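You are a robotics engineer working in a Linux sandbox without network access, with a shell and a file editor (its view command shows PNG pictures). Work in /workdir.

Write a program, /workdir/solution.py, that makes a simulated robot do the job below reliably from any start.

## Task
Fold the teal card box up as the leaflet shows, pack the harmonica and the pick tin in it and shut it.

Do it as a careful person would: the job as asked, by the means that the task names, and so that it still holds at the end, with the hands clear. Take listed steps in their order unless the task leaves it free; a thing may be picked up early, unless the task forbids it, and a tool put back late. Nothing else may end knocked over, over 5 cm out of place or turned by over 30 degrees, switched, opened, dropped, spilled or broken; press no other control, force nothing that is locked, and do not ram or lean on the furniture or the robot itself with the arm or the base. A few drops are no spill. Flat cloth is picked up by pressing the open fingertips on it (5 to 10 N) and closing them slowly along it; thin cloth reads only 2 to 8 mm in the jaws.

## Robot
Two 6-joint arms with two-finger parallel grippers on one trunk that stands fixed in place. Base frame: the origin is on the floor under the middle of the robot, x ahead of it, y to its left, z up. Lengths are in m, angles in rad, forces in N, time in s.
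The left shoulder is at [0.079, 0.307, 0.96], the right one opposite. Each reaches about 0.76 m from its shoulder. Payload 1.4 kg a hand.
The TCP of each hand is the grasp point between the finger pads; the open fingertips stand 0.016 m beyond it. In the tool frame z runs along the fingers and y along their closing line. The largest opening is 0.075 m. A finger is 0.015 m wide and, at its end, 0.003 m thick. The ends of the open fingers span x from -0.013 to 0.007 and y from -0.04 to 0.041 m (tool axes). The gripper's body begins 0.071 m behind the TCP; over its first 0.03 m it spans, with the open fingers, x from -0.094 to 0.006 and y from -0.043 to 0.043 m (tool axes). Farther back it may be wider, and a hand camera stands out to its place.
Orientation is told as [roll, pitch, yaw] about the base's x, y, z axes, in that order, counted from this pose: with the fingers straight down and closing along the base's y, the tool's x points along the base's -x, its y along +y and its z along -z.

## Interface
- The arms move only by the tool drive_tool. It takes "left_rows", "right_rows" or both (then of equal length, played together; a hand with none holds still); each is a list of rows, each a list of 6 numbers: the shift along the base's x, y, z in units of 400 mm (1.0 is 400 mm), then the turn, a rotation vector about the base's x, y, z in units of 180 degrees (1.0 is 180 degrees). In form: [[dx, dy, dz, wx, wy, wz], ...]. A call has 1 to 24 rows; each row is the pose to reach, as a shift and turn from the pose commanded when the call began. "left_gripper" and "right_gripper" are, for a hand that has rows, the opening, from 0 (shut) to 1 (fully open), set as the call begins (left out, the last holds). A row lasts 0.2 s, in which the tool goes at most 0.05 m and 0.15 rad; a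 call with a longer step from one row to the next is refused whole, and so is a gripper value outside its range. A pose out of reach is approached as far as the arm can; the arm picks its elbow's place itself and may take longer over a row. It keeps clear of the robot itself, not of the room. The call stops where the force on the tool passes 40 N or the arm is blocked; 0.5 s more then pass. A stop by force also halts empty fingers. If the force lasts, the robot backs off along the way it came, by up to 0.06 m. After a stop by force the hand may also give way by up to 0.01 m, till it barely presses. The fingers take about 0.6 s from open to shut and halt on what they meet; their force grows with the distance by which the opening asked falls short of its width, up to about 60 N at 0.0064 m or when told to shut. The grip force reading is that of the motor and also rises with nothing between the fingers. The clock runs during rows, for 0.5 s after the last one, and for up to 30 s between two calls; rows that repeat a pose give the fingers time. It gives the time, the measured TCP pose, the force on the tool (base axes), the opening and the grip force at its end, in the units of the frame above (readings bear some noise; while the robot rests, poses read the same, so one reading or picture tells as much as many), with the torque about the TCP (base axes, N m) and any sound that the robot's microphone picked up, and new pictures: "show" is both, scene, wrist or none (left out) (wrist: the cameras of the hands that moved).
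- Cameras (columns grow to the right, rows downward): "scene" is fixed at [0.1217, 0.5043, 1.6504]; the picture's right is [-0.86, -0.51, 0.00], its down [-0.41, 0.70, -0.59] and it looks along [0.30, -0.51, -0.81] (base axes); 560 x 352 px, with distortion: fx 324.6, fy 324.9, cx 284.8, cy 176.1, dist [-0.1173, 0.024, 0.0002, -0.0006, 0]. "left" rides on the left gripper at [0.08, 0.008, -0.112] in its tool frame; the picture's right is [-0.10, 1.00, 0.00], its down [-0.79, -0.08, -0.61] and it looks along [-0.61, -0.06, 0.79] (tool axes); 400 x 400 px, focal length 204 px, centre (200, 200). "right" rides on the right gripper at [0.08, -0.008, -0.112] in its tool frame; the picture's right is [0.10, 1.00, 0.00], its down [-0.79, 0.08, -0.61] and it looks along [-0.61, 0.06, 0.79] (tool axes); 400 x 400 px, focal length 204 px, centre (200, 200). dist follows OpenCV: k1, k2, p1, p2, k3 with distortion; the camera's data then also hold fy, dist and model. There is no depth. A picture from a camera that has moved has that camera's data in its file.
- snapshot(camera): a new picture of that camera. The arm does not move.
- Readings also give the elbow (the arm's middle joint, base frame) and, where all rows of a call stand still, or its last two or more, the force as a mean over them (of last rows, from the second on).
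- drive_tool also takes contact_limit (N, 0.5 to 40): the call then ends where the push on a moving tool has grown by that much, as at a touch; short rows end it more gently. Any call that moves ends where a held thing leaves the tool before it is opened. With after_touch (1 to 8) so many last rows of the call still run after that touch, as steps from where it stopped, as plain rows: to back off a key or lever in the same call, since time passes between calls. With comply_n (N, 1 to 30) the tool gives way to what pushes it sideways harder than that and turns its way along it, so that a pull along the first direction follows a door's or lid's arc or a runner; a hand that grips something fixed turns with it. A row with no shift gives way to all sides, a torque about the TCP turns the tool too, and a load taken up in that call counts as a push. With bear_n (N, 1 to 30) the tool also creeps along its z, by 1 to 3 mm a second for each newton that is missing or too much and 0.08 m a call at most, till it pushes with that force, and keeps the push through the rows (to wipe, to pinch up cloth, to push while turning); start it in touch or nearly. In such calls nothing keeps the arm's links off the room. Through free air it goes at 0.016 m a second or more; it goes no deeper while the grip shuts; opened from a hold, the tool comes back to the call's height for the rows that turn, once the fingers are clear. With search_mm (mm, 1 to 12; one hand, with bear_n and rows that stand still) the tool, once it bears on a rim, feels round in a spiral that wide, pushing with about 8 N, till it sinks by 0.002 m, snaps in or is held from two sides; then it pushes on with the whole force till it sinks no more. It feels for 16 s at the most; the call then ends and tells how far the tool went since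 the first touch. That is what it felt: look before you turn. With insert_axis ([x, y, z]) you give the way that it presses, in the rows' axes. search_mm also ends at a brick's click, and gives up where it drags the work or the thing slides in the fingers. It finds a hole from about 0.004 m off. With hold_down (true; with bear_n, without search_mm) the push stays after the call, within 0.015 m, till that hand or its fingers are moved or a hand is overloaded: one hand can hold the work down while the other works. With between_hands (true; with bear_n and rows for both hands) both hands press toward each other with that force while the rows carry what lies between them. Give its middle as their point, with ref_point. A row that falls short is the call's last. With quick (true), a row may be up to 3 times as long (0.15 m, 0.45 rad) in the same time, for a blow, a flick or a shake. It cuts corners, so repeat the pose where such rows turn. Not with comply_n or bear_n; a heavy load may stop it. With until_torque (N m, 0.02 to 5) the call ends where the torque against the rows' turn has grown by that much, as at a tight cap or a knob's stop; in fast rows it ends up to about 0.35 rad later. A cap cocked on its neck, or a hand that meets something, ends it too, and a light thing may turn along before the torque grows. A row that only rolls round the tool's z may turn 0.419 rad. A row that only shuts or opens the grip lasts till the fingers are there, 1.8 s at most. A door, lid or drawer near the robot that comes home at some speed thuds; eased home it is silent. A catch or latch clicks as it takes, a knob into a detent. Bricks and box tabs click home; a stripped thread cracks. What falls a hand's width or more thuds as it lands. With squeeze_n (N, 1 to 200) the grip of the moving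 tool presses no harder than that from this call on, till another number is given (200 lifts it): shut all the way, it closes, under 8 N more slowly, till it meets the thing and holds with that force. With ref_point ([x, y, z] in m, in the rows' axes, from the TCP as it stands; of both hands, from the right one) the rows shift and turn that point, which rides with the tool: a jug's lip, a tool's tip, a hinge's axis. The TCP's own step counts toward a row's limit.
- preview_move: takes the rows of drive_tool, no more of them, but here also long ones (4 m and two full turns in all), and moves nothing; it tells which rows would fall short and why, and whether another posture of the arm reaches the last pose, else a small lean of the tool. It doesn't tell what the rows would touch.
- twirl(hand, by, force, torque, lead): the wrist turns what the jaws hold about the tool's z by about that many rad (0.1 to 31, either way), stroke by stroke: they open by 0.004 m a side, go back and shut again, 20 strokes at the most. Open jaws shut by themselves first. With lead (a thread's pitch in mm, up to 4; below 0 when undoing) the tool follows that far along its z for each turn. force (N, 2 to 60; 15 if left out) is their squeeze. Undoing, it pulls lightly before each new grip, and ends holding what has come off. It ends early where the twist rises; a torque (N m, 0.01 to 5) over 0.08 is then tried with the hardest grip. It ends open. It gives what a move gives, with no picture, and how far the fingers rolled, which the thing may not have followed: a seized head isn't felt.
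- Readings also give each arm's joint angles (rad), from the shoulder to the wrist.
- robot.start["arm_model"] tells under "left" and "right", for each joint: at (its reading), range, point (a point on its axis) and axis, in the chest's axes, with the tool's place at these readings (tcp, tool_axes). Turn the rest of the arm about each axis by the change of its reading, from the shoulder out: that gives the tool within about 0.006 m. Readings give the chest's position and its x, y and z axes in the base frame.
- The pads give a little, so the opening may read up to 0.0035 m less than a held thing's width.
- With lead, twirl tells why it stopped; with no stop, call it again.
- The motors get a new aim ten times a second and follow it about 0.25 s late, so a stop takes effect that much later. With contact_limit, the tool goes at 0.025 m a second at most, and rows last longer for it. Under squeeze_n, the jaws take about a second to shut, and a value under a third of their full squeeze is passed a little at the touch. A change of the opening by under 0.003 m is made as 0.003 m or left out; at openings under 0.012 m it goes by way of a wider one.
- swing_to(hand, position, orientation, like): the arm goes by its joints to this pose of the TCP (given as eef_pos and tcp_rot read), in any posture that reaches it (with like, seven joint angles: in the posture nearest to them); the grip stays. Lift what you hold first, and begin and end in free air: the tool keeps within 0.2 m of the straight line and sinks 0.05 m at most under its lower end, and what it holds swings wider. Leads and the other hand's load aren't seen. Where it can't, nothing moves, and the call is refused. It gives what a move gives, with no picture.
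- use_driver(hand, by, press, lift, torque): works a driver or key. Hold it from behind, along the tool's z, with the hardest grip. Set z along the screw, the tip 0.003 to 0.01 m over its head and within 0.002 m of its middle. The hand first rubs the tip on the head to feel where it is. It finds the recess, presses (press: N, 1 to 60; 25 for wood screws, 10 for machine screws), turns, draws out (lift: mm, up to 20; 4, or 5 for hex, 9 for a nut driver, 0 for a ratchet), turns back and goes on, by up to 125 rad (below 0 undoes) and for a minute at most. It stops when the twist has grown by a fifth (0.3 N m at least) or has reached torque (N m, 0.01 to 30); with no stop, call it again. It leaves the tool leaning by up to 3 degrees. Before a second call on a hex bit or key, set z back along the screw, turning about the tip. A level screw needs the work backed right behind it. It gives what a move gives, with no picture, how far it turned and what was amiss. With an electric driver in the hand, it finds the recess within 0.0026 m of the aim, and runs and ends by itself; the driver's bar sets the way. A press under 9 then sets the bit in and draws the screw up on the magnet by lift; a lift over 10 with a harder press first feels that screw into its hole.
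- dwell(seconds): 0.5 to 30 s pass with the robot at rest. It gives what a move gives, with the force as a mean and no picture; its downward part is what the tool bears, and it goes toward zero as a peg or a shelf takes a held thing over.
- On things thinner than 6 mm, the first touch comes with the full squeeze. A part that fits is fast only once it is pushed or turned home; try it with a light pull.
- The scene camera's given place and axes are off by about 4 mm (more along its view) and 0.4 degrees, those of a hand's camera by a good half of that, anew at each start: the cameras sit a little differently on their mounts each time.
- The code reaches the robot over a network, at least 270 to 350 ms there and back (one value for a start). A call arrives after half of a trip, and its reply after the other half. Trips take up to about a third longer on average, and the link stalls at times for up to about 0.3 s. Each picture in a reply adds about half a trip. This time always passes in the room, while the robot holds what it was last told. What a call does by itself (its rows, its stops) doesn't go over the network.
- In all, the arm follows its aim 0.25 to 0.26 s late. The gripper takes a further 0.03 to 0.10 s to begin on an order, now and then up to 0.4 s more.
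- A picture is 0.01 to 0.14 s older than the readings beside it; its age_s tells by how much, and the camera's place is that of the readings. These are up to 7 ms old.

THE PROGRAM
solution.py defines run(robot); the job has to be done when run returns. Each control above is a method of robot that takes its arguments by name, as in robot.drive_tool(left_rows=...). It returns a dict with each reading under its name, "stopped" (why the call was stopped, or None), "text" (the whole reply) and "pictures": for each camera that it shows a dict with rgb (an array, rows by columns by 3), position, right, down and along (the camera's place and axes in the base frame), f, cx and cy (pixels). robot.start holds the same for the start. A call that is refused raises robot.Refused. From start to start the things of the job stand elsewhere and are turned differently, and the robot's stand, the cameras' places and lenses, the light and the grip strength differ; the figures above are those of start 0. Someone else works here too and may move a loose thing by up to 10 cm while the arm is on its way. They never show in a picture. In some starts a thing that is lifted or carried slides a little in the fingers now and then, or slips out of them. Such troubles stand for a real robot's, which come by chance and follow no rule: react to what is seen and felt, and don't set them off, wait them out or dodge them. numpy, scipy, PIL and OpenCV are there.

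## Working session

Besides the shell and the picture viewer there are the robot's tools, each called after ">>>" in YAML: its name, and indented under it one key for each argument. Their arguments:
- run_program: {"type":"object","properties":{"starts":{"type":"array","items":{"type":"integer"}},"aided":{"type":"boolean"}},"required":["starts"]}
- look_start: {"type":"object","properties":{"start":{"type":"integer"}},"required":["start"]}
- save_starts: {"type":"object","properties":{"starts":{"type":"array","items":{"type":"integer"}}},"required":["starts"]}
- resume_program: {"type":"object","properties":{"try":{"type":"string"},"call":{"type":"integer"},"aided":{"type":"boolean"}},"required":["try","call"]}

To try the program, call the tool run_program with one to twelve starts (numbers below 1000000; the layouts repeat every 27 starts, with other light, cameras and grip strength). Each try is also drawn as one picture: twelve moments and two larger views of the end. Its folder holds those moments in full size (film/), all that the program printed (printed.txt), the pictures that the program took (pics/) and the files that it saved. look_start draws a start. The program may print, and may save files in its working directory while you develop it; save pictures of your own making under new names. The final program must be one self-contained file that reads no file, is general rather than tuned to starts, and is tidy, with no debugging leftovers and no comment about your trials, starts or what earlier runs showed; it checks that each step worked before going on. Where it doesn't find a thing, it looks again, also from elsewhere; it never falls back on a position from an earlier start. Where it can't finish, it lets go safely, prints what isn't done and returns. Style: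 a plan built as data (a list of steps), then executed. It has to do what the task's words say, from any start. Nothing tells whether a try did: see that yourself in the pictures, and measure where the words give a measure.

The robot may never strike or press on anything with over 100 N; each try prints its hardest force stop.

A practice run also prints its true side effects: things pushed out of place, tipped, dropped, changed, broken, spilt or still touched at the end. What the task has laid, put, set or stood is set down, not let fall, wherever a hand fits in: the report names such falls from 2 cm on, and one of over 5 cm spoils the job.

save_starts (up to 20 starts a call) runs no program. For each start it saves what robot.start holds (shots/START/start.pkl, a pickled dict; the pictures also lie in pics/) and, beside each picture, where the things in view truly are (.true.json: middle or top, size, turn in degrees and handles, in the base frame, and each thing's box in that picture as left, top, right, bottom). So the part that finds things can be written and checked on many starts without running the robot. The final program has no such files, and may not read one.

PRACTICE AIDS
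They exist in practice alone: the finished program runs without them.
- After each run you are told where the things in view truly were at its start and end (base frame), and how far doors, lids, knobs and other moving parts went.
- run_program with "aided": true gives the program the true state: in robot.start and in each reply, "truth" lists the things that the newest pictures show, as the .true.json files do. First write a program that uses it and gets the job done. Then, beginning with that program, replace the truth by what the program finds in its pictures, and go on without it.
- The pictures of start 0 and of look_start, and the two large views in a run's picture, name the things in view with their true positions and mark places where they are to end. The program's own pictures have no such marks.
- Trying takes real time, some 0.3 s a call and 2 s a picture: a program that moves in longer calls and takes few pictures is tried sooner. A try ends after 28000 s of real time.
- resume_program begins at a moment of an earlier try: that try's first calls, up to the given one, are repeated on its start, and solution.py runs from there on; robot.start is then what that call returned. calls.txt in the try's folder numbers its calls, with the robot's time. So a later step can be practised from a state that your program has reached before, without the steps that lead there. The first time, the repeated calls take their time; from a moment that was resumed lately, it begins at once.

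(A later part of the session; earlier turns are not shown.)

```bash
cd /workdir; cat v/p5_steps.py
```

```text
# ---------------------------------------------------------------- laying the blank in place

WORK_PLACE = vec([0.412, 0, -np.pi / 2])  # while the walls are folded
LID_PLACE = vec([0.365, 0, -np.pi / 2])  # while the lid's edges are folded and the box is packed
SHUT_PLACE = vec([0.385, -0.02, 0])  # while the lid is shut
PRESS_SPOTS = [vec([side * x, y, 0]) / 1000 for side in (-1, 1)
               for x, y in ((111, -82), (110, 80), (99, 164), (55, -135), (45, 226))]


def find_blank(job):
    views = job.survey()
    guesses = [search(views, flat_blank(0.45, 0, 0), 0.25, range(yaw, yaw + 60, 4)) for yaw in range(0, 360, 60)]
    job.box = max(guesses, key=lambda guess: sum(fit_camera(view, guess, True).found for view in views))
    names = job.calibrate(views + job.calibration_views())
    if min(map(names.count, HANDS)) < 4:
        job.box = None


def on_blank(place, point):
    return on_table(place) + turn([0, 0, place[2]]) @ point


def next_place(place, share=1):
    """Where one stroke, or a share of it, takes the blank on its way to the work place."""
    middle = on_blank(place, BLANK_MIDDLE)
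    middle = middle + (on_blank(WORK_PLACE, BLANK_MIDDLE) - middle) * share
    yaw = place[2] + np.clip(wrap(WORK_PLACE[2] - place[2], 2 * np.pi), -0.75, 0.75) * share
    return np.r_[(middle - turn([0, 0, yaw]) @ BLANK_MIDDLE)[:2], yaw]


def to_shoulder(hand, point):
    return vec([0.06, -0.3 * SIDE[hand]]) - point[:2]


def heading_of(direction):
    return np.degrees(np.arctan2(direction[1], direction[0]))


def reaching(hand, point, force=NO_FORCE):
    """A fingertip pose that comes easily to an arm."""
    toward = to_shoulder(hand, point)
    lean = np.interp(norm(toward), (0.35, 0.58), (15, 33))
    return Pose(point, leaning(toward, lean) @ level_tool(heading_of(toward)), force)


def plan_stroke(place):
    """The two fingertips' tracks for the longest stroke that both arms can make."""
    for share in (1.2, 1, 0.8, 0.6, 0.4, 0.25):
        places = [next_place(place, share * k / 4) for k in range(5)]
        tracks = [vec([on_blank(p, spot) for p in places]) for spot in PRESS_SPOTS]
        usable = {hand: [track for track in tracks if track[:, 0].min() > 0.305 and norm(track[-1] - track[0]) < 0.15
                         and max(norm(to_shoulder(hand, point)) for point in track) < 0.575] for hand in HANDS}
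        pairs = [(left, right) for left in usable['left'] for right in usable['right']
                 if (left - right)[:, 1].min() > 0.11 and norm(left - right).min() > 0.17]
        if pairs:
            return dict(zip(HANDS, max(pairs, key=lambda pair: (pair[0] - pair[1])[:, 1].min())))
    raise Hitch('the blank is out of reach')


def slide_blank(job):
    """Slides the blank toward the work place under two fingertips pressed on its small panels."""
    tracks, press = plan_stroke(job.box[:3]), vec([0, 0, -5])
    for hand, track in tracks.items():
        tracks[hand] = track - unit(track[1] - track[0]) * min(0.008, 0.1 * norm(track[-1] - track[0]))
    job.move({hand: [reaching(hand, track[0] + [0, 0, z]) for z in (0.06, 0.01)] for hand, track in tracks.items()},
             dict.fromkeys(HANDS, 0), step=0.045)
    job.move({hand: [reaching(hand, track[0]), reaching(hand, track[0], press)]
              + [reaching(hand, b, press + 2.5 * unit(b - a)) for a, b in zip(track, track[1:])]
              for hand, track in tracks.items()}, step=0.015)
    job.settle(*HANDS)
    before, after = [vec(points) for points in ([tracks[hand][0] for hand in HANDS], [job.aim[hand].point for hand in HANDS])]
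    job.move({hand: job.risen(hand, 0.05) for hand in HANDS})
    change = 0.8 * wrap(heading_of(after[0] - after[1]) - heading_of(before[0] - before[1]))
    centre = before.mean(0) + 0.8 * (after - before).mean(0) + rot_z(change) @ (on_table(job.box) - before.mean(0))
    job.box[:3] = centre[0], centre[1], job.box[2] + np.radians(change)


def lies_at(job, place, shift=0.014, degrees=5):
    return norm(job.box[:2] - place[:2]) < shift and abs(wrap(np.degrees(job.box[2] - place[2]))) < degrees


# ---------------------------------------------------------------- the walls

SHUT_EAR = 74


def pressing(job, x, y, force, rot):
    """The way down onto the flat card, to hold it there."""
    return [job.at(x, y, z, rot) for z in (75, 14, 0)] + [job.at(x, y, 0, rot, (0, 0, -force))]


def shift_box(job, place):
    """Slides the open box back to a place under two fingertips pressed on its base."""
    def ways():
        return {hand: pressing(job, SIDE[hand] * 54, 0, 5, tool(hand, 20, 90)) for hand in HANDS}

    job.move(ways(), dict.fromkeys(HANDS, 0))
    start = job.box[:3].copy()
    change = np.r_[place[:2] - start[:2], wrap(place[2] - start[2], 2 * np.pi)]
    for share in (0.5, 1.05):
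        job.box[:3] = start + change * share
        job.move({hand: way[-1:] for hand, way in ways().items()}, step=0.015)
    job.settle(*HANDS)
    job.move({hand: job.risen(hand) for hand in HANDS})


def fold_side(job, hand):
    """Pries a side's edge off the table, gets under it and folds it well over, as card springs back."""
    side, other, panel = SIDE[hand], OTHER[hand], hand + ' side'
    finger, start = fingertip(-side * 0.5), job.angle(hand + ' side')

    def at(x, z, lean, outward=0, upward=0):
        return job.at(side * x, 0, z, tool(hand, lean, 90), (side * outward, 0, upward), finger)

    def arc(angle, radius, lean, along=0, inward=0):
        c, s = cos_sin(angle)
        return at(86.5 + radius * c, radius * s, lean, -inward * c - along * s, along * c - inward * s)

    job.move({other: pressing(job, -side * 20, 0, 17, tool(other, 25, 80)), hand: [at(150, 70, 12), at(148, 25, 12)]},
             {other: 0, hand: 0.5})
    if start < 9:
        job.go(hand, at(147, 8, 8), at(146, 0, 8), at(146, 0, 8, 0, -7), step=0.02)
        held_at = job.true_pose(other).point
        job.go(hand, at(132, 0, 8, -13, -7), step=0.012)
        job.go(hand, arc(5, 45, 8, 3, 13), arc(15, 45, 8, 4.5, 13), arc(28, 45, 8, 5.5, 13), step=0.025)
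        for lift in (7, 8.5, 10):
            if job.tip(hand, finger)[2] < 22:
                job.go(hand, arc(28, 45, 8, lift, 13))
        job.box[:2] += (job.true_pose(other).point - held_at)[:2]  # the prying has slid the blank a little
        job.go(hand, arc(25, 47, 8), at(150, 30, 15))
    job.go(hand, at(149, 10, 25), at(148, 0, 25), at(146, 0, 25, 0, -3), at(130, 0, 25, -4, -2), step=0.015)
    job.go(hand, arc(15, 44, 25, 2.5, 4), arc(30, 44, 35, 2.5, 2), arc(50, 43, 40, 2.5), step=0.02)
    end = job.bends[panel] = min(168, job.bends[panel] + (87 - start) / 0.7) if start > 74 else 157
    job.go(hand, *[arc(angle, radius, 40, 2.5) for angle, radius in ((70, 41), (90, 39), (110, 38), (130, 38), (end, 38))])
    job.steer({hand: unit(job.aim[hand].force)})
    job.grip({hand: 0.5}, hold=8)
    job.go(hand, arc(125, 40, 40), arc(95, 40, 40), arc(70, 43, 40), at(130, 45, 35), at(135, 85, 25))
    job.go(other, *job.risen(other))


def fold_ear(job, hand, ear):
    """Takes an ear between the fingers and swings it well past square."""
    side, end = SIDE[hand], -1 if 'front' in ear else 1
    hinge, start = 86.5 + 22 / np.tan(np.radians(job.angle(hand + ' side'))), job.angle(ear)

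    def at(angle, z=22, hand_angle=None):
        c, s = cos_sin(angle)
        hand_angle = angle if hand_angle is None else hand_angle
        lean = np.interp(hand_angle, (20, 60), (0, 20)) if end < 0 else np.interp(hand_angle, (100, 150), (24, 0))
        rot = rot_z(side * end * hand_angle) @ rot_x(end * lean) @ tool(hand, roll=90 - 90 * end)
        return job.at(side * (hinge - 36 * s), end * (53.3 + 36 * c), z, rot)

    first = max(start, 22) if end < 0 else start
    job.go(hand, at(start, 80, first), at(start, 22, first), grip=0.6)
    job.go(hand, at(first), grip=0.07, hold=2)
    job.go(hand, *[at(angle) for angle in np.linspace(first, 150, 7)[1:]])
    job.grip({hand: 0}, hold=10)
    job.go(hand, *[at(angle) for angle in np.linspace(150, 92, 4)[1:]], grip=0.15)
    job.go(hand, at(92, 80), grip=0.4)


def ears_of(hand):
    return hand + ' front ear', hand + ' back ear'


def fold_ears(job, hand):
    other, ears = OTHER[hand], [ear for ear in ears_of(hand) if job.angle(ear) < SHUT_EAR]
    job.go(other, *pressing(job, SIDE[other] * 50, 0, 14, tool(other, 18, 90)), grip=0)
    for ear in ears:
        fold_ear(job, hand, ear)
    job.go(other, *job.risen(other))


def tilt_box(job, wall, grasp, angles, slide, place):
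    """Holds the box by both sides and tilts it over a wall, so that the table folds that wall up."""
    y, depth, lean = grasp

    def on_side(hand, radius):
        angle = job.angle(hand + ' side')
        c, s = cos_sin(angle)
        rot = rot_y(SIDE[hand] * (90 - angle)) @ rot_x(lean) @ tool(hand)
        return job.at(SIDE[hand] * (86.5 + radius * c), y, radius * s, rot)

    job.move({hand: [on_side(hand, 90), on_side(hand, depth)] for hand in HANDS}, dict.fromkeys(HANDS, 0.4))
    job.grip(dict.fromkeys(HANDS, 0), hold=4)
    held, axes = dict(job.aim), job.axes()
    crease = on_blank(job.box, vec([*PANELS[wall].crease, 0]) / 1000)

    def tilted(hand, angle):
        change = turn(axes[:, 0] * np.radians(angle) * -PANELS[wall].axis[0])
        shift = axes @ [0, -slide * min(1, 1.5 * angle / angles[-1]), 5] / 1000
        return Pose(crease + shift + change @ (held[hand].point - crease), change @ held[hand].rot)

    job.move({hand: [tilted(hand, angle) for angle in angles] for hand in HANDS}, hold=8, carrying=True)
    back = {hand: [tilted(hand, angle) for angle in angles[-3:0:-1]] for hand in HANDS}
    job.box[:3] = place
    job.move({hand: back[hand] + [on_side(hand, depth + 4), on_side(hand, depth)] for hand in HANDS}, carrying=True)
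    job.grip(dict.fromkeys(HANDS, 0.4))
    job.move({hand: [on_side(hand, 90)] for hand in HANDS})


def start_front_wall(job):
    tilt_box(job, 'front wall', (-8, 14, -8), (5, 15, 25, 35, 45, 52), 0, WORK_PLACE)


def on_inner_wall(angles, radius):
    """Y and Z of a point on the inner wall's outer face, and of the way into that face."""
    slopes = np.cumsum(angles)
    y, z = vec(cos_sin(slopes)) @ [47.3, 6.7, radius]
    inward = vec(cos_sin(slopes[-1])[::-1])
    return vec([-56.5 - y, z]) - inward, inward


def roll_front_wall(job):
    """Raises the front wall, rolls its top and the inner wall over the ears, and pinches them together."""
    x, rot, holding = 21, tool('right', 42, 88, 90), tool('left', 24, 100, 58)
    angles, job.clicks = vec([job.angle(panel) for panel in FRONT]), 0

    def arc(angle, radius, force=0, spot=TIP):
        c, s = cos_sin(angle)
        return job.at(x, -56.5 - radius * c, radius * s, rot, (0, force * s, force * c), spot)

    def against(angles, force=0, gap=0, opening=0.72, radius=36):
        point, inward = on_inner_wall(angles, radius)
        tilt, lean = np.interp(sum(angles), (150, 185), (24, 0)), np.interp(sum(angles), (150, 200), (30, 24))
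        return job.at(x, *point - gap * inward, rot_x(tilt) @ tool('right', lean, 90, 90), (0, *force * inward),
                      fingertip(-opening))

    job.move({'left': pressing(job, -32, 20, 18, holding),
              'right': [job.at(90, -150, 115, rot), job.at(x, -168, 95, rot)]}, dict.fromkeys(HANDS, 0))
    if sum(angles) < 60:
        job.go('right', job.at(x, -166, 16, rot), arc(14, 98, 2), arc(30, 92, 3), arc(50, 88, 2), arc(70, 88, 1),
               arc(80, 90, 1), step=0.025)
        job.go('right', arc(78, 90, spot=fingertip(-0.72)), grip=0.72)
        angles = vec([72, 5, 5])
    job.go('right', against(angles, gap=5), grip=0.72)
    job.go('right', *[against(way, 1) for way in np.linspace(angles, [90, *angles[1:]], 3)],
           *[against(way, 3.5) for way in np.linspace([90, *angles[1:]], [90, 75, 15], 6)[1:]], step=0.01, hold=1)
    job.go('left', job.at(-32, 20, 0, holding), job.at(-42, 22, 14, holding), job.at(-72, 22, 58, holding),
           job.at(-130, -30, 110, tool('left', 35, 90)))
    for fold, force, opening in ((10, 7, 0.68), (25, 8, 0.6), (42, 8, 0.5), (55, 6, 0.4), (70, 4, 0.28)):
        pose = against([90, 92, fold], opening=opening)._replace(force=vec([0, 0, -force]))
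        job.go('right', pose, grip=opening, hold=2)
        if fold == 25 and job.tip('right', pose.spot)[2] > 34:
            job.go('right', against([90, 75, 15]), against([90, 50, 5]), against([65, 45, 5], gap=8), grip=0.72)
            job.go('right', *job.risen('right', 0.12))
            return
    job.go('right', against([90, 92, 85], opening=0.14)._replace(force=vec([0, 0, -3])), grip=0, squeeze=10, hold=6)
    job.settle('right')
    job.grip({'right': 0.6})
    job.go('right', *job.risen('right', 0.09))


def press_tabs_home(job):
    """Presses on the wall top until the inner wall's tabs click into their slots."""
    clicks, rot = job.clicks, tool('left', 12, 90)
    job.step_aside('right')
    for y in (-51, -46, -56):
        job.go('left', job.at(-10, y, 75, rot), job.at(-10, y, 58, rot), job.at(-10, y, 50, rot), grip=0)
        for force in (8, 16, 26):
            if job.clicks == clicks and job.tip('left')[2] > 38:
                job.go('left', job.at(-10, y, 49, rot, (0, 0, -force)), hold=2)
        job.go('left', *job.risen('left', 0.075))
        if job.clicks > clicks:
            break


def start_back_wall(job):
    tilt_box(job, 'back wall', (25, 20, 53), (7, 16, 26, 36, 46, 56, 66), 45, LID_PLACE)


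FRONT = ['front wall', 'wall top', 'inner wall']
BACK = ['back wall', 'lid']


# ---------------------------------------------------------------- the lid

def behind(slope, radius, above=0):
    """Y and Z of a point on, or above, the back wall and lid as they lie open at a slope."""
    c, s = cos_sin(slope)
    return 56.7 + radius * c - above * s, radius * s + above * c


def fold_wing(job, hand):
    """One hand presses the lid on the table while the other sweeps its wing flat."""
    side, other, slope = SIDE[hand], OTHER[hand], job.angle('back wall')
    wing, y = hand + ' lid wing', 168

    def on_lid(angle, above=0, force=0):
        lid_y, lid_z = behind(angle, 85)
        return job.at(side * 5, lid_y, lid_z + 1 + above, tool(other, 27, 55), (0, 0, -force))

    def at(x, y, z, lean, force=NO_FORCE):
        return job.at(side * x, y, z, tool(hand, lean, 78), force)

    def arc(angle, radius, lean, force=0):
        c, s = cos_sin(angle)
        return at(82 + radius * c, y, radius * s + 2, lean, (-side * force * s, 0, force * c))

    job.go(hand, at(170, y, 100, 45), at(150, y, 45, 45), at(108, y, 5, 45), grip=0, step=0.04)
    job.go(other, on_lid(slope, 80), on_lid(slope, 5), on_lid(slope / 2, 0, 2), on_lid(0, 0, 5), on_lid(0, 0, 17), grip=0)
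    job.go(hand, *[arc(angle, 30, lean, force) for angle, lean, force in (
        (30, 45, 4), (60, 42, 4), (90, 38, 4), (115, 35, 4), (135, 35, 5), (155, 35, 7), (176, 35, 12))],
        step=0.02, hold=2)
    job.go(hand, *[arc(angle, 33, 35) for angle in (165, 140, 110, 80)], at(110, y, 60, 35), at(135, y - 20, 120, 35))
    job.go(other, on_lid(0), on_lid(slope / 2), on_lid(slope, 5), on_lid(slope, 90))


def take_front_wall(job, hand, x, lean):
    rot = tool(hand, lean, 90, 90)
    job.go(hand, job.at(SIDE[hand] * x, -53.2, 95, rot), job.at(SIDE[hand] * x, -53.2, 26, rot), grip=0.45)
    job.grip({hand: 0}, hold=4)


def leave_front_wall(job, hand):
    job.go(hand, job.aim[hand]._replace(force=NO_FORCE))
    job.grip({hand: 0.45})
    job.go(hand, *job.risen(hand, 0.095))


def fold_flap(job):
    """Raises the lid by its flap, and turns the flap down between the fingers."""
    slope, rot = job.angle('back wall'), tool('left', 35, 90, 90)

    def hook(angle, force, below=22, beyond=0, opening=0.8):
        (y, z), (c, s) = behind(angle, 188), cos_sin(angle)
        return job.at(-30, y + beyond, z - below, rot_x(np.interp(angle, (45, 80), (10, 0))) @ rot,
                      (0, -force * s, force * c), fingertip(opening))

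    def bent(angle, fold, depth=16):
        c, s = cos_sin(fold)
        return job.at(-30, *behind(angle, 150 + depth * c, depth * s), rot_x(angle - 90 + fold) @ rot)

    job.go('left', job.at(-150, 60, 170, tool('left', 35, 85, 45)), step=0.045)
    take_front_wall(job, 'right', 50, 44)
    job.go('right', job.aim['right']._replace(force=vec([0, 0, -3])))
    job.go('left', hook(slope, 0, -45, 16), hook(slope, 0, 22, 16), grip=0.8)
    job.go('left', *[hook(angle, 1) for angle in np.linspace(slope + 5, 86, 4)], step=0.02)
    for opening in (0.55, 0.3, 0):
        job.go('left', hook(86, 1, opening=opening), grip=opening)
    job.go('left', *[bent(np.interp(fold, (0, 80), (86, 55)), fold) for fold in np.linspace(0, 115, 6)], hold=6)
    job.go('left', bent(48, 90), bent(48, 60))
    job.grip({'left': 0.3})
    job.go('left', bent(48, 60, 70), job.at(-120, 70, 190, tool('left', 25, 85, 70)))
    leave_front_wall(job, 'right')


def move_box(job, place):
    """Takes the box by its front wall and sets it down at a place."""
    job.step_aside('right')
    take_front_wall(job, 'left', 20, 22)
    start, held = job.box[:3].copy(), job.aim['left']
    way = []
    for share, lift in ((0, 0.003), (0.33, 0.003), (0.67, 0.003), (1, 0.003), (1, 0)):
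        change = turn([0, 0, wrap(place[2] - start[2], 2 * np.pi) * share])
        centre = on_table(start + (place - start) * share, lift)
        way.append(Pose(centre + change @ (held.point - on_table(start)), change @ held.rot))
    job.go('left', *way, step=0.02, carrying=True)
    job.box[:3] = place
    leave_front_wall(job, 'left')
    job.go('left', *job.risen('left', 0.15))


def shut_lid(job):
    """The left hand brings the lid over and down while the right one tucks its flap in."""
    x, finger, right_rot = 50, fingertip(-1.08), rot_x(49) @ tool('right', roll=-90)
    wall, lid = job.angle('back wall'), job.angle('lid')

    def on_lid(wall, lid, force=0, gap=0):
        c, s = cos_sin(wall + lid)
        point = vec(behind(wall, 46.9)) + vec([c, s]) * 72 + vec([s, -c]) * (1 + gap)
        lean = np.interp(wall + lid, (40, 60, 120, 135, 160, 180), (44, 50, 50, 47, 28, 12))
        return job.at(x, *point, rot_x(-lean) @ tool('left', 5, 90, 90), (0, -force * s, force * c), finger)

    def on_flap(lid, fold, force=0, gap=1):
        (c, s), (flap_c, flap_s) = cos_sin(lid), cos_sin(lid + fold - 90)
        point = vec([56.7 - 103.2 * s, 47.3 + 103.2 * c]) - vec([flap_c, flap_s]) * 27 + vec([-flap_s, flap_c]) * gap
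        return job.at(x, *point, right_rot, (0, force * flap_s, -force * flap_c))

    def tuck(lid, fold, push):
        flap, forward = on_flap(lid, fold, push), job.axes() @ [0, -1, 0]
        held = on_lid(90, lid, 1)
        extra = job.aim['left'].force - forward * (job.aim['left'].force @ forward)
        job.move({'left': [held._replace(force=extra + forward * (1 - flap.force @ forward))], 'right': [flap]},
                 step=0.015, hold=1)
        job.steer({'left': held.force, 'right': unit(flap.force)}, beyond=0.002)

    behind_lid = on_lid(wall, lid, gap=22)
    job.move({'left': [behind_lid._replace(point=np.r_[behind_lid.point[:2], TABLE + 0.18])],
              'right': [job.at(86.5, -40, 120, right_rot)]}, {'left': 1, 'right': 0})
    job.go('right', job.at(86.5, -14, 60, right_rot), job.at(86.5, -14, 48, right_rot),
           job.at(86.5, -14, 48, right_rot, (1, 0, -14)))
    job.go('left', behind_lid._replace(point=behind_lid.point + job.axes() @ [0, 0.02, 0.045]), on_lid(wall, lid, gap=14))
    job.go('left', *[on_lid(angle, lid, 1.5) for angle in np.linspace(wall + 5, 90, 4)], step=0.02)
    job.go('left', *[on_lid(90, angle, 4) for angle in (15, 30, 40) if angle > lid], on_lid(90, 48, 3), step=0.012, hold=2)
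    job.go('right', job.at(86.5, -14, 48, right_rot), job.at(88, -26, 58, right_rot), job.at(100, -85, 85, right_rot),
           job.at(x, -85, 120, right_rot), on_flap(48, 59, gap=14))
    job.move({'left': [on_lid(90, 50, 2.5)], 'right': [on_flap(50, 70, 2.5)]}, step=0.015)
    tuck(53, 90, 4)
    tuck(57, 111, 5)
    for lid, fold in ((64, 111), (71, 109)):
        job.move({'left': [on_lid(90, lid)._replace(force=job.aim['left'].force)],
                  'right': [on_flap(lid, fold, norm(job.aim['right'].force))]}, step=0.015, hold=1)
    job.move({'left': [on_lid(90, 80, 4)], 'right': [job.at(x, -75, 66, right_rot)]}, step=0.015)
    job.move({'left': [on_lid(90, 88, 3)],
              'right': [job.at(70, -70, 76, right_rot), job.at(84, -36, 72, right_rot)]}, step=0.015)
    job.move({'left': [on_lid(90, 88)], 'right': [job.at(84, -36, 48, right_rot), job.at(84, -36, 48, right_rot, (0, 0, -13))]},
             step=0.012, hold=2)
    job.go('right', job.at(84, -36, 48, right_rot), job.at(84, -60, 70, right_rot), job.at(84, -90, 80, right_rot))
    job.go('left', *[on_lid(90, lid, gap=2) for lid in (85, 70, 55, 40)], on_lid(70, 40, gap=20), step=0.02)
    job.move({hand: job.risen(hand, 0.17) for hand in HANDS})


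# ---------------------------------------------------------------- the harmonica and the pick tin

Grasp = namedtuple('Grasp', 'rot heading lean opening')


def footprint(name, thing):
    """Points along a thing's middle line; it covers half its width around them."""
    kind = KINDS[name]
    return thing.xy + np.outer(np.linspace(-0.5, 0.5, 5) * (kind.length - kind.width), cos_sin(thing.heading))


def clearance(job, name, thing):
    """How far a thing lies from the blank's whole course and from where the hands will work."""
    places = [job.box[:3]]
    for _ in range(5):
        places += [next_place(places[-1], share) for share in (0.25, 0.5, 0.75, 1)]
    points = footprint(name, thing)
    course = np.concatenate([(EDGE[::4] @ turn([0, 0, place[2]]).T)[:, :2] + place[:2] for place in places])
    return min(norm(course - points[:, None]).min(), abs(points[:, 1]).min() - 0.19) - KINDS[name].width / 2


def obstacles(job, name):
    """Points over which a finger cannot come down: the box's raised panels and the other thing."""
    card = placed(panel_frames(job.box), EDGE, EDGE_OWNER)
    ring = vec(cos_sin(np.arange(0, 360, 20))).T
    others = [point + ring * KINDS[other].width / 2
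              for other, thing in job.things.items() if other != name for point in footprint(other, thing)]
    return np.concatenate([card[card[:, 2] > TABLE + 0.008, :2], *others])


def grasp_for(job, name, thing):
    """The best way to take a thing across its width: upright, and with room for the fingers."""
    kind, options, around = KINDS[name], [], obstacles(job, name)
    toward = to_shoulder(kind.hand, thing.xy)
    is_round = kind.length == kind.width
    for heading in heading_of(toward) + np.arange(-75, 76, 15) if is_round else thing.heading + vec([0, 180]):
        fingers = thing.xy + np.outer((1, -1), cos_sin(heading + 90)) * (kind.width / 2 + 0.008)
        room = min(norm(around - fingers[:, None]).min(), 0.025)
        for lean in range(0, 50, 5):
            rot = leaning(toward, lean) @ level_tool(heading)
            joints, miss = job.arm[kind.hand].solve(Pose(on_table(thing.xy, 0.004), rot))
            cost = miss * 2e4 + lean + 100 * abs(rot[2, 1]) + 3 * abs(joints[5]) - 2000 * room
            options.append((cost, Grasp(rot, heading, lean, min(kind.width + 0.008 + 0.8 * room, MAX_OPENING))))
            if miss < 1e-4:
                break
    return min(options, key=lambda option: option[0])[1]


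def take(job, name):
    """Grasps a thing, looking at it once more from close by."""
    kind = KINDS[name]
    hand = kind.hand
    job.step_aside(OTHER[hand])
    for _ in range(4):
        thing = job.things[name]
        grasp = grasp_for(job, name, thing)
        job.go(hand, *[Pose(on_table(thing.xy, z), grasp.rot) for z in (0.13, 0.075)], grip=1, step=0.045)
        job.find(name, near=thing)
        if norm(job.things[name].xy - thing.xy) < 0.02 and abs(wrap(job.things[name].heading - thing.heading, 180)) < 15:
            break
    thing = job.things[name]
    grasp = grasp_for(job, name, thing)
    lowest = 0.004 + abs(grasp.rot[2, 1]) * grasp.opening / 2
    job.go(hand, *[Pose(on_table(thing.xy, z), grasp.rot) for z in (0.06, 0.04, 0.025, 0.012, lowest)],
           grip=grasp.opening / MAX_OPENING, step=0.02)
    if job.true_pose(hand).point[2] > TABLE + lowest + 0.009:
        raise Hitch('the fingers did not get down beside the ' + name)
    job.grip({hand: 0}, hold=4)
    if abs(job.width(hand) - kind.width + 0.001) > 0.005:
        raise Hitch('the fingers missed the ' + name)
    return grasp


def carry(job, name, goal, lift):
    """Takes a thing over to a place and sets it down there, or else puts it back."""
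    kind = KINDS[name]
    hand, grasp, thing = kind.hand, take(job, name), job.things[name]
    held, along = job.true_pose(hand), vec([*cos_sin(grasp.heading), 0])
    foot = on_table(held.point + along * (along @ (on_table(thing.xy) - held.point)))
    spot, level = TIP + (foot - held.point) @ held.rot, turn(along * np.arcsin(held.rot[2, 1])) @ grasp.rot
    easy = heading_of(to_shoulder(hand, (thing.xy + goal.xy) / 2))
    swivel = wrap(goal.heading - easy) - wrap(grasp.heading - easy)

    def on_way(share, height, force=0):
        return Pose(on_table(foot[:2] + (goal.xy - foot[:2]) * share, height), rot_z(swivel * share) @ level,
                    vec([0, 0, -force]), spot)

    def set_down(start, end):
        job.go(hand, *[on_way(share, lift) for share in (start, 0.5, end)], carrying=True)
        if job.width(hand) < kind.width - 0.006:
            raise Hitch(f'the {name} slipped out')
        job.go(hand, on_way(end, 0.009), on_way(end, 0, 1.5), step=0.012, carrying=True)
        return job.true_pose(hand, spot).point[2] < TABLE + 0.012

    job.things[name] = goal if set_down(0, 1) or not set_down(1, 0) else thing
    job.grip({hand: (kind.width + 0.008) / MAX_OPENING})
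    job.go(hand, *job.risen(hand, 0.09))
    job.find(name, near=job.things[name])


def set_aside(job, name):
    """Lays a thing beside the work place, out of the blank's way."""
    y = -SIDE[KINDS[name].hand]
    spots = [Thing(vec([x, y * far]), 180) for x in (0.4, 0.44) for far in (0.25, 0.28, 0.31, 0.34)]
    spot = max(spots, key=lambda s: min(clearance(job, name, s), 0.05) - 0.05 * norm(s.xy - job.things[name].xy))
    carry(job, name, spot, 0.015)


def pack(job, name):
    if grasp_for(job, name, job.things[name]).lean > 15:
        set_aside(job, name)
    x, y, heading = KINDS[name].in_box
    carry(job, name, Thing(on_blank(job.box, vec([x, y, 0]) / 1000)[:2], heading + np.degrees(job.box[2])), 0.064)


def is_packed(job, name):
    x, y, _ = vec([job.in_box(on_table(point)) for point in footprint(name, job.things[name])]).T
    half = KINDS[name].width * 500
    return abs(x).max() + half < 80 and y.min() - half > -44 and y.max() + half < 56


def find_things(job):
    for name in KINDS:
        job.find(name)
```

```bash
cd /workdir; cat v/p6_plan.py v/dev.py; cat v/pm.py
```

```text
# ---------------------------------------------------------------- the plan

# outcomes: the angles that a try may leave, the one intended first; place: where the box has to lie for it
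Step = namedtuple('Step', 'name act is_done outcomes place tries', defaults=((), None, 3))


def folded(panels, least, most=180):
    return lambda job: all(least <= job.angle(panel) <= most for panel in panels)


def either(panels, *angles):
    return [dict(zip(panels, np.atleast_1d(option))) for option in angles]


def is_clear(job, name):
    return name in job.things and clearance(job, name, job.things[name]) > 0.015


def is_rolled(job):
    return job.angle('front wall') > 83 and sum(map(job.angle, FRONT)) > 250


ROLLED = either(FRONT + ['left side', 'right side', 'left front ear', 'right front ear'], (90, 80, 98, 89, 89, 90, 90))
UNROLLED = either(FRONT, (52, 53, 57), (52, 50, 30), (52, 45, 5), (45, 5, 5))
PLAN = [
    Step('find the blank', find_blank, lambda job: job.box is not None, None),
    *[Step(f'find the {name}', partial(Job.find, name=name), lambda job, name=name: name in job.things, None)
      for name in KINDS],
    *[Step(f'clear the {name} away', partial(set_aside, name=name), partial(is_clear, name=name)) for name in KINDS],
    Step('lay the blank in place', slide_blank, partial(lies_at, place=WORK_PLACE), tries=12),
    *[Step(f'fold the {hand} side up', partial(fold_side, hand=hand), folded([hand + ' side'], 81),
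           either([hand + ' side', *ears_of(hand)], (85, -10, -10), (55, 0, 0)), WORK_PLACE, 5) for hand in HANDS],
    *[Step(f'fold the {hand} ears in', partial(fold_ears, hand=hand), folded(ears_of(hand), SHUT_EAR),
           either(ears_of(hand), (85, 85)), WORK_PLACE) for hand in HANDS],
    Step('start the front wall', start_front_wall, folded(['front wall'], 15), either(FRONT, (24, 1, 1)), WORK_PLACE),
    Step('roll the front wall over', roll_front_wall, is_rolled, ROLLED + UNROLLED, WORK_PLACE, 4),
    Step('click the tabs home', press_tabs_home, lambda job: is_rolled(job) and job.clicks > 0, ROLLED + UNROLLED),
    Step('fold the back wall up', start_back_wall, folded(['back wall'], 18), either(BACK, (23, 5))),
    *[Step(f'fold the {hand} wing', partial(fold_wing, hand=hand), folded([hand + ' lid wing'], 88),
           either([hand + ' lid wing'], 94, 60), LID_PLACE) for hand in HANDS],
    Step('fold the lid flap', fold_flap, folded(['lid flap'], 45),
         either(BACK + ['lid flap'], (35, 8, 58), (35, 8, 20), (45, 25, 58)), LID_PLACE),
    *[Step(f'pack the {name}', partial(pack, name=name), partial(is_packed, name=name), tries=4) for name in KINDS],
    Step('turn the box', partial(move_box, place=SHUT_PLACE), partial(lies_at, place=SHUT_PLACE)),
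    Step('shut the lid', shut_lid, folded(BACK, 82, 100),
         either(BACK + ['lid flap'], (89, 92, 88), (47, 45, 62), (85, 75, 95), (45, 25, 58))),
]


def attempt(job, step, act):
    """Does one thing for a step, lets go if it goes wrong, and looks at what has come of it."""
    try:
        act(job)
    except (Hitch, job.robot.Refused) as trouble:
        print(f'{step.name}: {trouble}')
        job.let_go()
    if step.outcomes is not None:
        job.look(step.outcomes)


def carry_out(job, step):
    """Tries a step until its check holds; tells whether it does."""
    for _ in range(step.tries):
        if step.is_done(job):
            return True
        if step.place is not None and not lies_at(job, step.place, 0.025, 10):
            attempt(job, step._replace(outcomes=()), partial(shift_box, place=step.place))
        attempt(job, step, step.act)
    return step.is_done(job)


def run(robot):
    job, left_to_do = Job(robot), list(PLAN)
    try:
        while left_to_do and carry_out(job, left_to_do[0]):
            del left_to_do[0]
    except (Hitch, robot.Refused) as trouble:
        print(f'{left_to_do[0].name}: {trouble}')
    if left_to_do:
        job.let_go()
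        print('Not done:', '; '.join(step.name for step in left_to_do))
    else:
        print('The box is folded, packed and shut.')


# ================================================================ development only
import pickle, time, os, traceback
from scipy.spatial import ConvexHull
np.set_printoptions(precision=3,suppress=True,linewidth=200)
CFG=dict(resume=None,stop=None,use_truth=False,item_truth=False,check=True,only=None,spy=False)
_log=open('log.txt','w'); REC=[]; N=[0]; STEP=['']
import builtins
def say(*a): builtins.print(*a,file=_log,flush=True)
def short(n): return ''.join(w[0] for w in n.split())
def fmt(v): return ','.join(f'{a:.0f}' for a in v)
_call=Hands.call
def call(self,control,**k):
    try: o=_call(self,control,**k)
    except self.robot.Refused as e: say('  REFUSED',control,str(e)[:300]); raise
    N[0]+=1
    if control=='snapshot': return o
    extra=[l for l in o['text'].split('\n') if not l.startswith(('left','right','chest','time:','stops so far')) or 'out of reach' in l]
    m=f"#{N[0]} {o['time']:.0f}s "
    for h in HANDS:
        if h+'_rows' in k or k.get('hand')==h:
            if self.box is None or control!='drive_tool': m+=f"{control[:5]} {h[0]} {fmt(self.true_pose(h).point*1e3)} "
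            else: a=self.aim[h]; m+=f"{h[0]} {fmt(self.tip(h,a.spot))} aim {fmt(self.in_box(a.point))} f {fmt(a.force@self.axes())} w{o[h+'_width']*1e3:.1f} | "
    say(m,*extra); return o
Hands.call=call
_view=Job.view
def view(self,c):
    V=_view(self,c); V.truth={t['name']:t for t in self.reading.get('truth',[])}; V.n=N[0]
    REC.append(dict(kind='view',n=N[0],step=STEP[0],name=c,picture=V.picture,reading={k:v for k,v in V.reading.items() if k not in('pictures','truth','text','arm_model')},camera=tuple(V.camera),truth=V.truth,box=None if self.box is None else self.box.copy()))
    return V
Job.view=view
def true_state(self,views):
    T={}; s=self.box.copy()
    for V in views: T.update(V.truth)
    b=T.get('teal card box')
    if b: s[:2]=b['centre'][:2]; s[2]+=np.radians(wrap(b['yaw']-np.degrees(s[2])))
    known=[]
    for n in SLOT:
        if 'teal card box '+n in T: s[SLOT[n]]=np.radians(T['teal card box '+n]['now']); known.append(n)
    return s,known,b
def show_state(s,known=SLOT): return f'({s[0]*1e3:.0f},{s[1]*1e3:.0f},{np.degrees(s[2]):.1f}) '+' '.join(f'{short(n)}={np.degrees(s[SLOT[n]]):.0f}' for n in known if abs(s[SLOT[n]])>.03)
_track=Job.track
def track(self,views,loose,*a,**k):
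    prior=self.box.copy(); t=time.time(); r=_track(self,views,loose,*a,**k); t=time.time()-t
    REC.append(dict(kind='track',ns=[V.n for V in views],prior=prior,loose=list(loose),step=STEP[0],args=(a,k),result=self.box.copy()))
    if any(V.truth for V in views):
        s,known,b=true_state(self,views); d=self.box-s
        say('   TRUE',show_state(s,known),'' if b is None else f"tilt {b['tilt']}" if b['tilt'] else '','' if b else 'NOBOX')
        say(f'   err ({d[0]*1e3:.1f},{d[1]*1e3:.1f},{np.degrees(d[2]):.1f})',*[f'{short(n)}{np.degrees(d[SLOT[n]]):+.0f}' for n in known if abs(d[SLOT[n]])>.05],f'[{t:.1f}s]',f'share {r:.2f}')
        if CFG['use_truth']: self.box=s
    else: say('   SEEN',show_state(self.box),f'[{t:.1f}s]',f'share {r:.2f}')
    return r
Job.track=track
_cal=Job.calibrate
def calibrate(self,views):
    t=time.time(); r=_cal(self,views); say('calibrated',len(r),'of',len(views),show_state(self.box),f'[{time.time()-t:.1f}s]')
    for h in HANDS: say('  ',h,np.round(np.degrees(self.arm[h].offset),1),np.round(self.arm[h].mount*1e3,1))
    if views[0].truth: s=true_state(self,views[-4:])[0]; say('   err',np.round((self.box-s)[:3]*[1e3,1e3,57.3],1))
    return r
Job.calibrate=calibrate
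def find_truth(self,name,near=None):
    for c in (KINDS[name].hand,'scene',OTHER[KINDS[name].hand]):
        t=self.view(c).truth.get(name)
        if t: self.things[name]=Thing(vec(t['centre'][:2]),t['yaw']); say('   ITEM',name,t['centre'],t['yaw'],t['tilt'],'in box',fmt(self.in_box(vec(t['centre'])))); return
    say('   ITEM unseen',name)
    if near is None: raise Hitch('unseen')
_spot=spot_thing
def spot_thing(view,kind,centre,span):
    sc,th=_spot(view,kind,centre,span); name=[n for n in KINDS if KINDS[n] is kind][0]; t=view.truth.get(name)
    say(f'   SPOT #{view.n} {name} {sc:.2f} at {fmt(th.xy*1e3)} {th.heading}',f"true {fmt(vec(t['centre'])*1e3)} {t['yaw']} tilt {t['tilt']}" if t else ''); return sc,th
_HC={}
def hand_geo(w):
    k=round(w*1e3)
    if k not in _HC:
        P=[]; E=[]
        for h in hand_hulls(k*1e-3)+CAMERA_HULLS:
            c=ConvexHull(h); E.append(c.equations)
            for tri in c.simplices:
                for a,b in ((0,1),(1,2),(0,2)): P.append(np.linspace(h[tri[a]],h[tri[b]],5))
        _HC[k]=(np.unique(np.round(np.concatenate(P),4),axis=0),E)
    return _HC[k]
def hull_dist(P,pose,w):
    L=(P-pose.point)@pose.rot; return min((L@e[:,:3].T+e[:,3]).max(1).min() for e in hand_geo(w)[1])
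_drive=Hands.drive
def drive(self,rows,grips):
    if CFG['check'] and self.box is not None:
        W={h:grips[h+'_gripper']*.075 if h+'_gripper' in grips else self.width(h) for h in HANDS}; n=len(next(iter(rows.values()))); idx=sorted(set(list(range(0,n,3))+[n-1])); worst=(1,0); msg={}
        C={h:self.arm[h].commands([rows[h][i] for i in idx],read_joints(self.reading,h)) if h in rows else [self.command[h]]*len(idx) for h in HANDS}
        for j,i in enumerate(idx):
            a,b=C['left'][j],C['right'][j]
            if norm(a.point-b.point)<.25: worst=min(worst,(min(hull_dist(hand_geo(W['left'])[0]@a.rot.T+a.point,b,W['right']),hull_dist(hand_geo(W['right'])[0]@b.rot.T+b.point,a,W['left'])),i))
            for h in rows:
                p=about(rows[h][i],np.zeros(3)); G=hand_geo(W[h])[0]; low=(G[G[:,2]<0]@p.rot.T+p.point)[:,2].min()-TABLE
                if low<.002: msg[h+' table']=f'{low*1e3:.0f}@{i}'
                c,wr=p.point+p.rot@[.08,0,-.112],p.point+p.rot@[-.044,0,-.24]
                if c[0]<.19 or wr[0]<.19: msg[h+' body']=f'{c[0]:.2f},{wr[0]:.2f}@{i}'
                q,e=self.arm[h].solve(rows[h][i],np.clip(read_joints(self.reading,h),self.arm[h].low,self.arm[h].high))
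                if e>.002: msg[h+' reach']=f'{e*1e3:.0f}@{i}/{n} {np.round(q,2)}'
        if worst[0]<.022: msg['hands']=f'{worst[0]*1e3:.0f}@{worst[1]}/{n}'
        if msg: say('  !!',msg)
    r=_drive(self,rows,grips)
    if CFG['spy'] and any(k in STEP[0] for k in CFG['spy']):
        V=[self.view(h) for h in rows]; s,known,b=true_state(self,V); say('      spy',show_state(s,[n for n in known if abs(s[SLOT[n]]-self.box[SLOT[n]])>.04]),b and b['tilt'] or '')
    return r
Hands.drive=drive
def dump(job,index):
    d={k:v for k,v in job.__dict__.items() if k not in('robot','reading','arm','aim','command','things')}
    d['arm']={h:a.__dict__ for h,a in job.arm.items()}
    for k in('aim','command','things'): d[k]={h:tuple(p) for h,p in getattr(job,k).items()}
    pickle.dump((index,N[0],d),open(f'state_{N[0]}.pkl','wb'))
def load(robot,f):
    index,N[0],d=pickle.load(open(f,'rb')); job=Job.__new__(Job); job.__dict__.update(d); job.robot=robot; job.reading=robot.start; job.__dict__.setdefault('squeeze',200)
    job.arm={h:Arm.__new__(Arm) for h in HANDS}
    for h in HANDS: job.arm[h].__dict__.update(d['arm'][h])
    for k,c in(('aim',Pose),('command',Pose),('things',Thing)): setattr(job,k,{h:c(*p) for h,p in d[k].items()})
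    return index,job
def run(robot):
    if CFG['item_truth']: Job.find=find_truth
    t0=time.time()
    first,job=load(robot,CFG['resume']) if CFG['resume'] else (0,Job(robot))
    try:
        if CFG['only']: return CFG['only'](job)
        if CFG.get('first'): first=[CFG['first'] in p.name for p in PLAN].index(True)
        for index,step in list(enumerate(PLAN))[first:]:
            if CFG['stop'] and CFG['stop'] in step.name: break
            STEP[0]=step.name; act=step.act
            def act(job,act=act): dump(job,index); say(f'== [{N[0]}] {step.name} (real {time.time()-t0:.0f}s)'); act(job)
            if not carry_out(job,step._replace(act=act,tries=min(step.tries,CFG.get('tries',99)) if step.tries<9 else step.tries)): say('FAILED',step.name); print('FAILED',step.name); job.let_go(); break
        else: say('ALL DONE'); print('ALL DONE')
        dump(job,index)
    except Exception as e: say(traceback.format_exc()[-900:]); builtins.print("CRASH",repr(e))
    finally: pickle.dump(REC,open('rec.pkl','wb')); say(f'real {time.time()-t0:.0f}s')
import builtins
def print(*a): say('PRINT',*a); builtins.print(*a)
import sys,cv2,numpy as np,glob
# pm.py run cols names... : montage of a run's pictures (hand cameras turned upright)
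d=glob.glob(f'/workdir/runs/{sys.argv[1]}*')[0]; cols=int(sys.argv[2]); ims=[]
for n in sys.argv[3:]:
    f=sorted(glob.glob(f'{d}/pics/{n}*.png'))[0]; im=cv2.imread(f)
    if 'scene' not in f: im=im[::-1,::-1].copy()
    cv2.putText(im,f.split('/')[-1][:-4],(3,14),0,.5,(0,255,255),1); ims.append(im)
H=max(i.shape[0] for i in ims); W=max(i.shape[1] for i in ims)
ims=[cv2.copyMakeBorder(i,0,H-i.shape[0],0,W-i.shape[1],0) for i in ims]
while len(ims)%cols: ims.append(ims[0]*0)
cv2.imwrite('/workdir/v/m.png',np.vstack([np.hstack(ims[i:i+cols]) for i in range(0,len(ims),cols)]))
```

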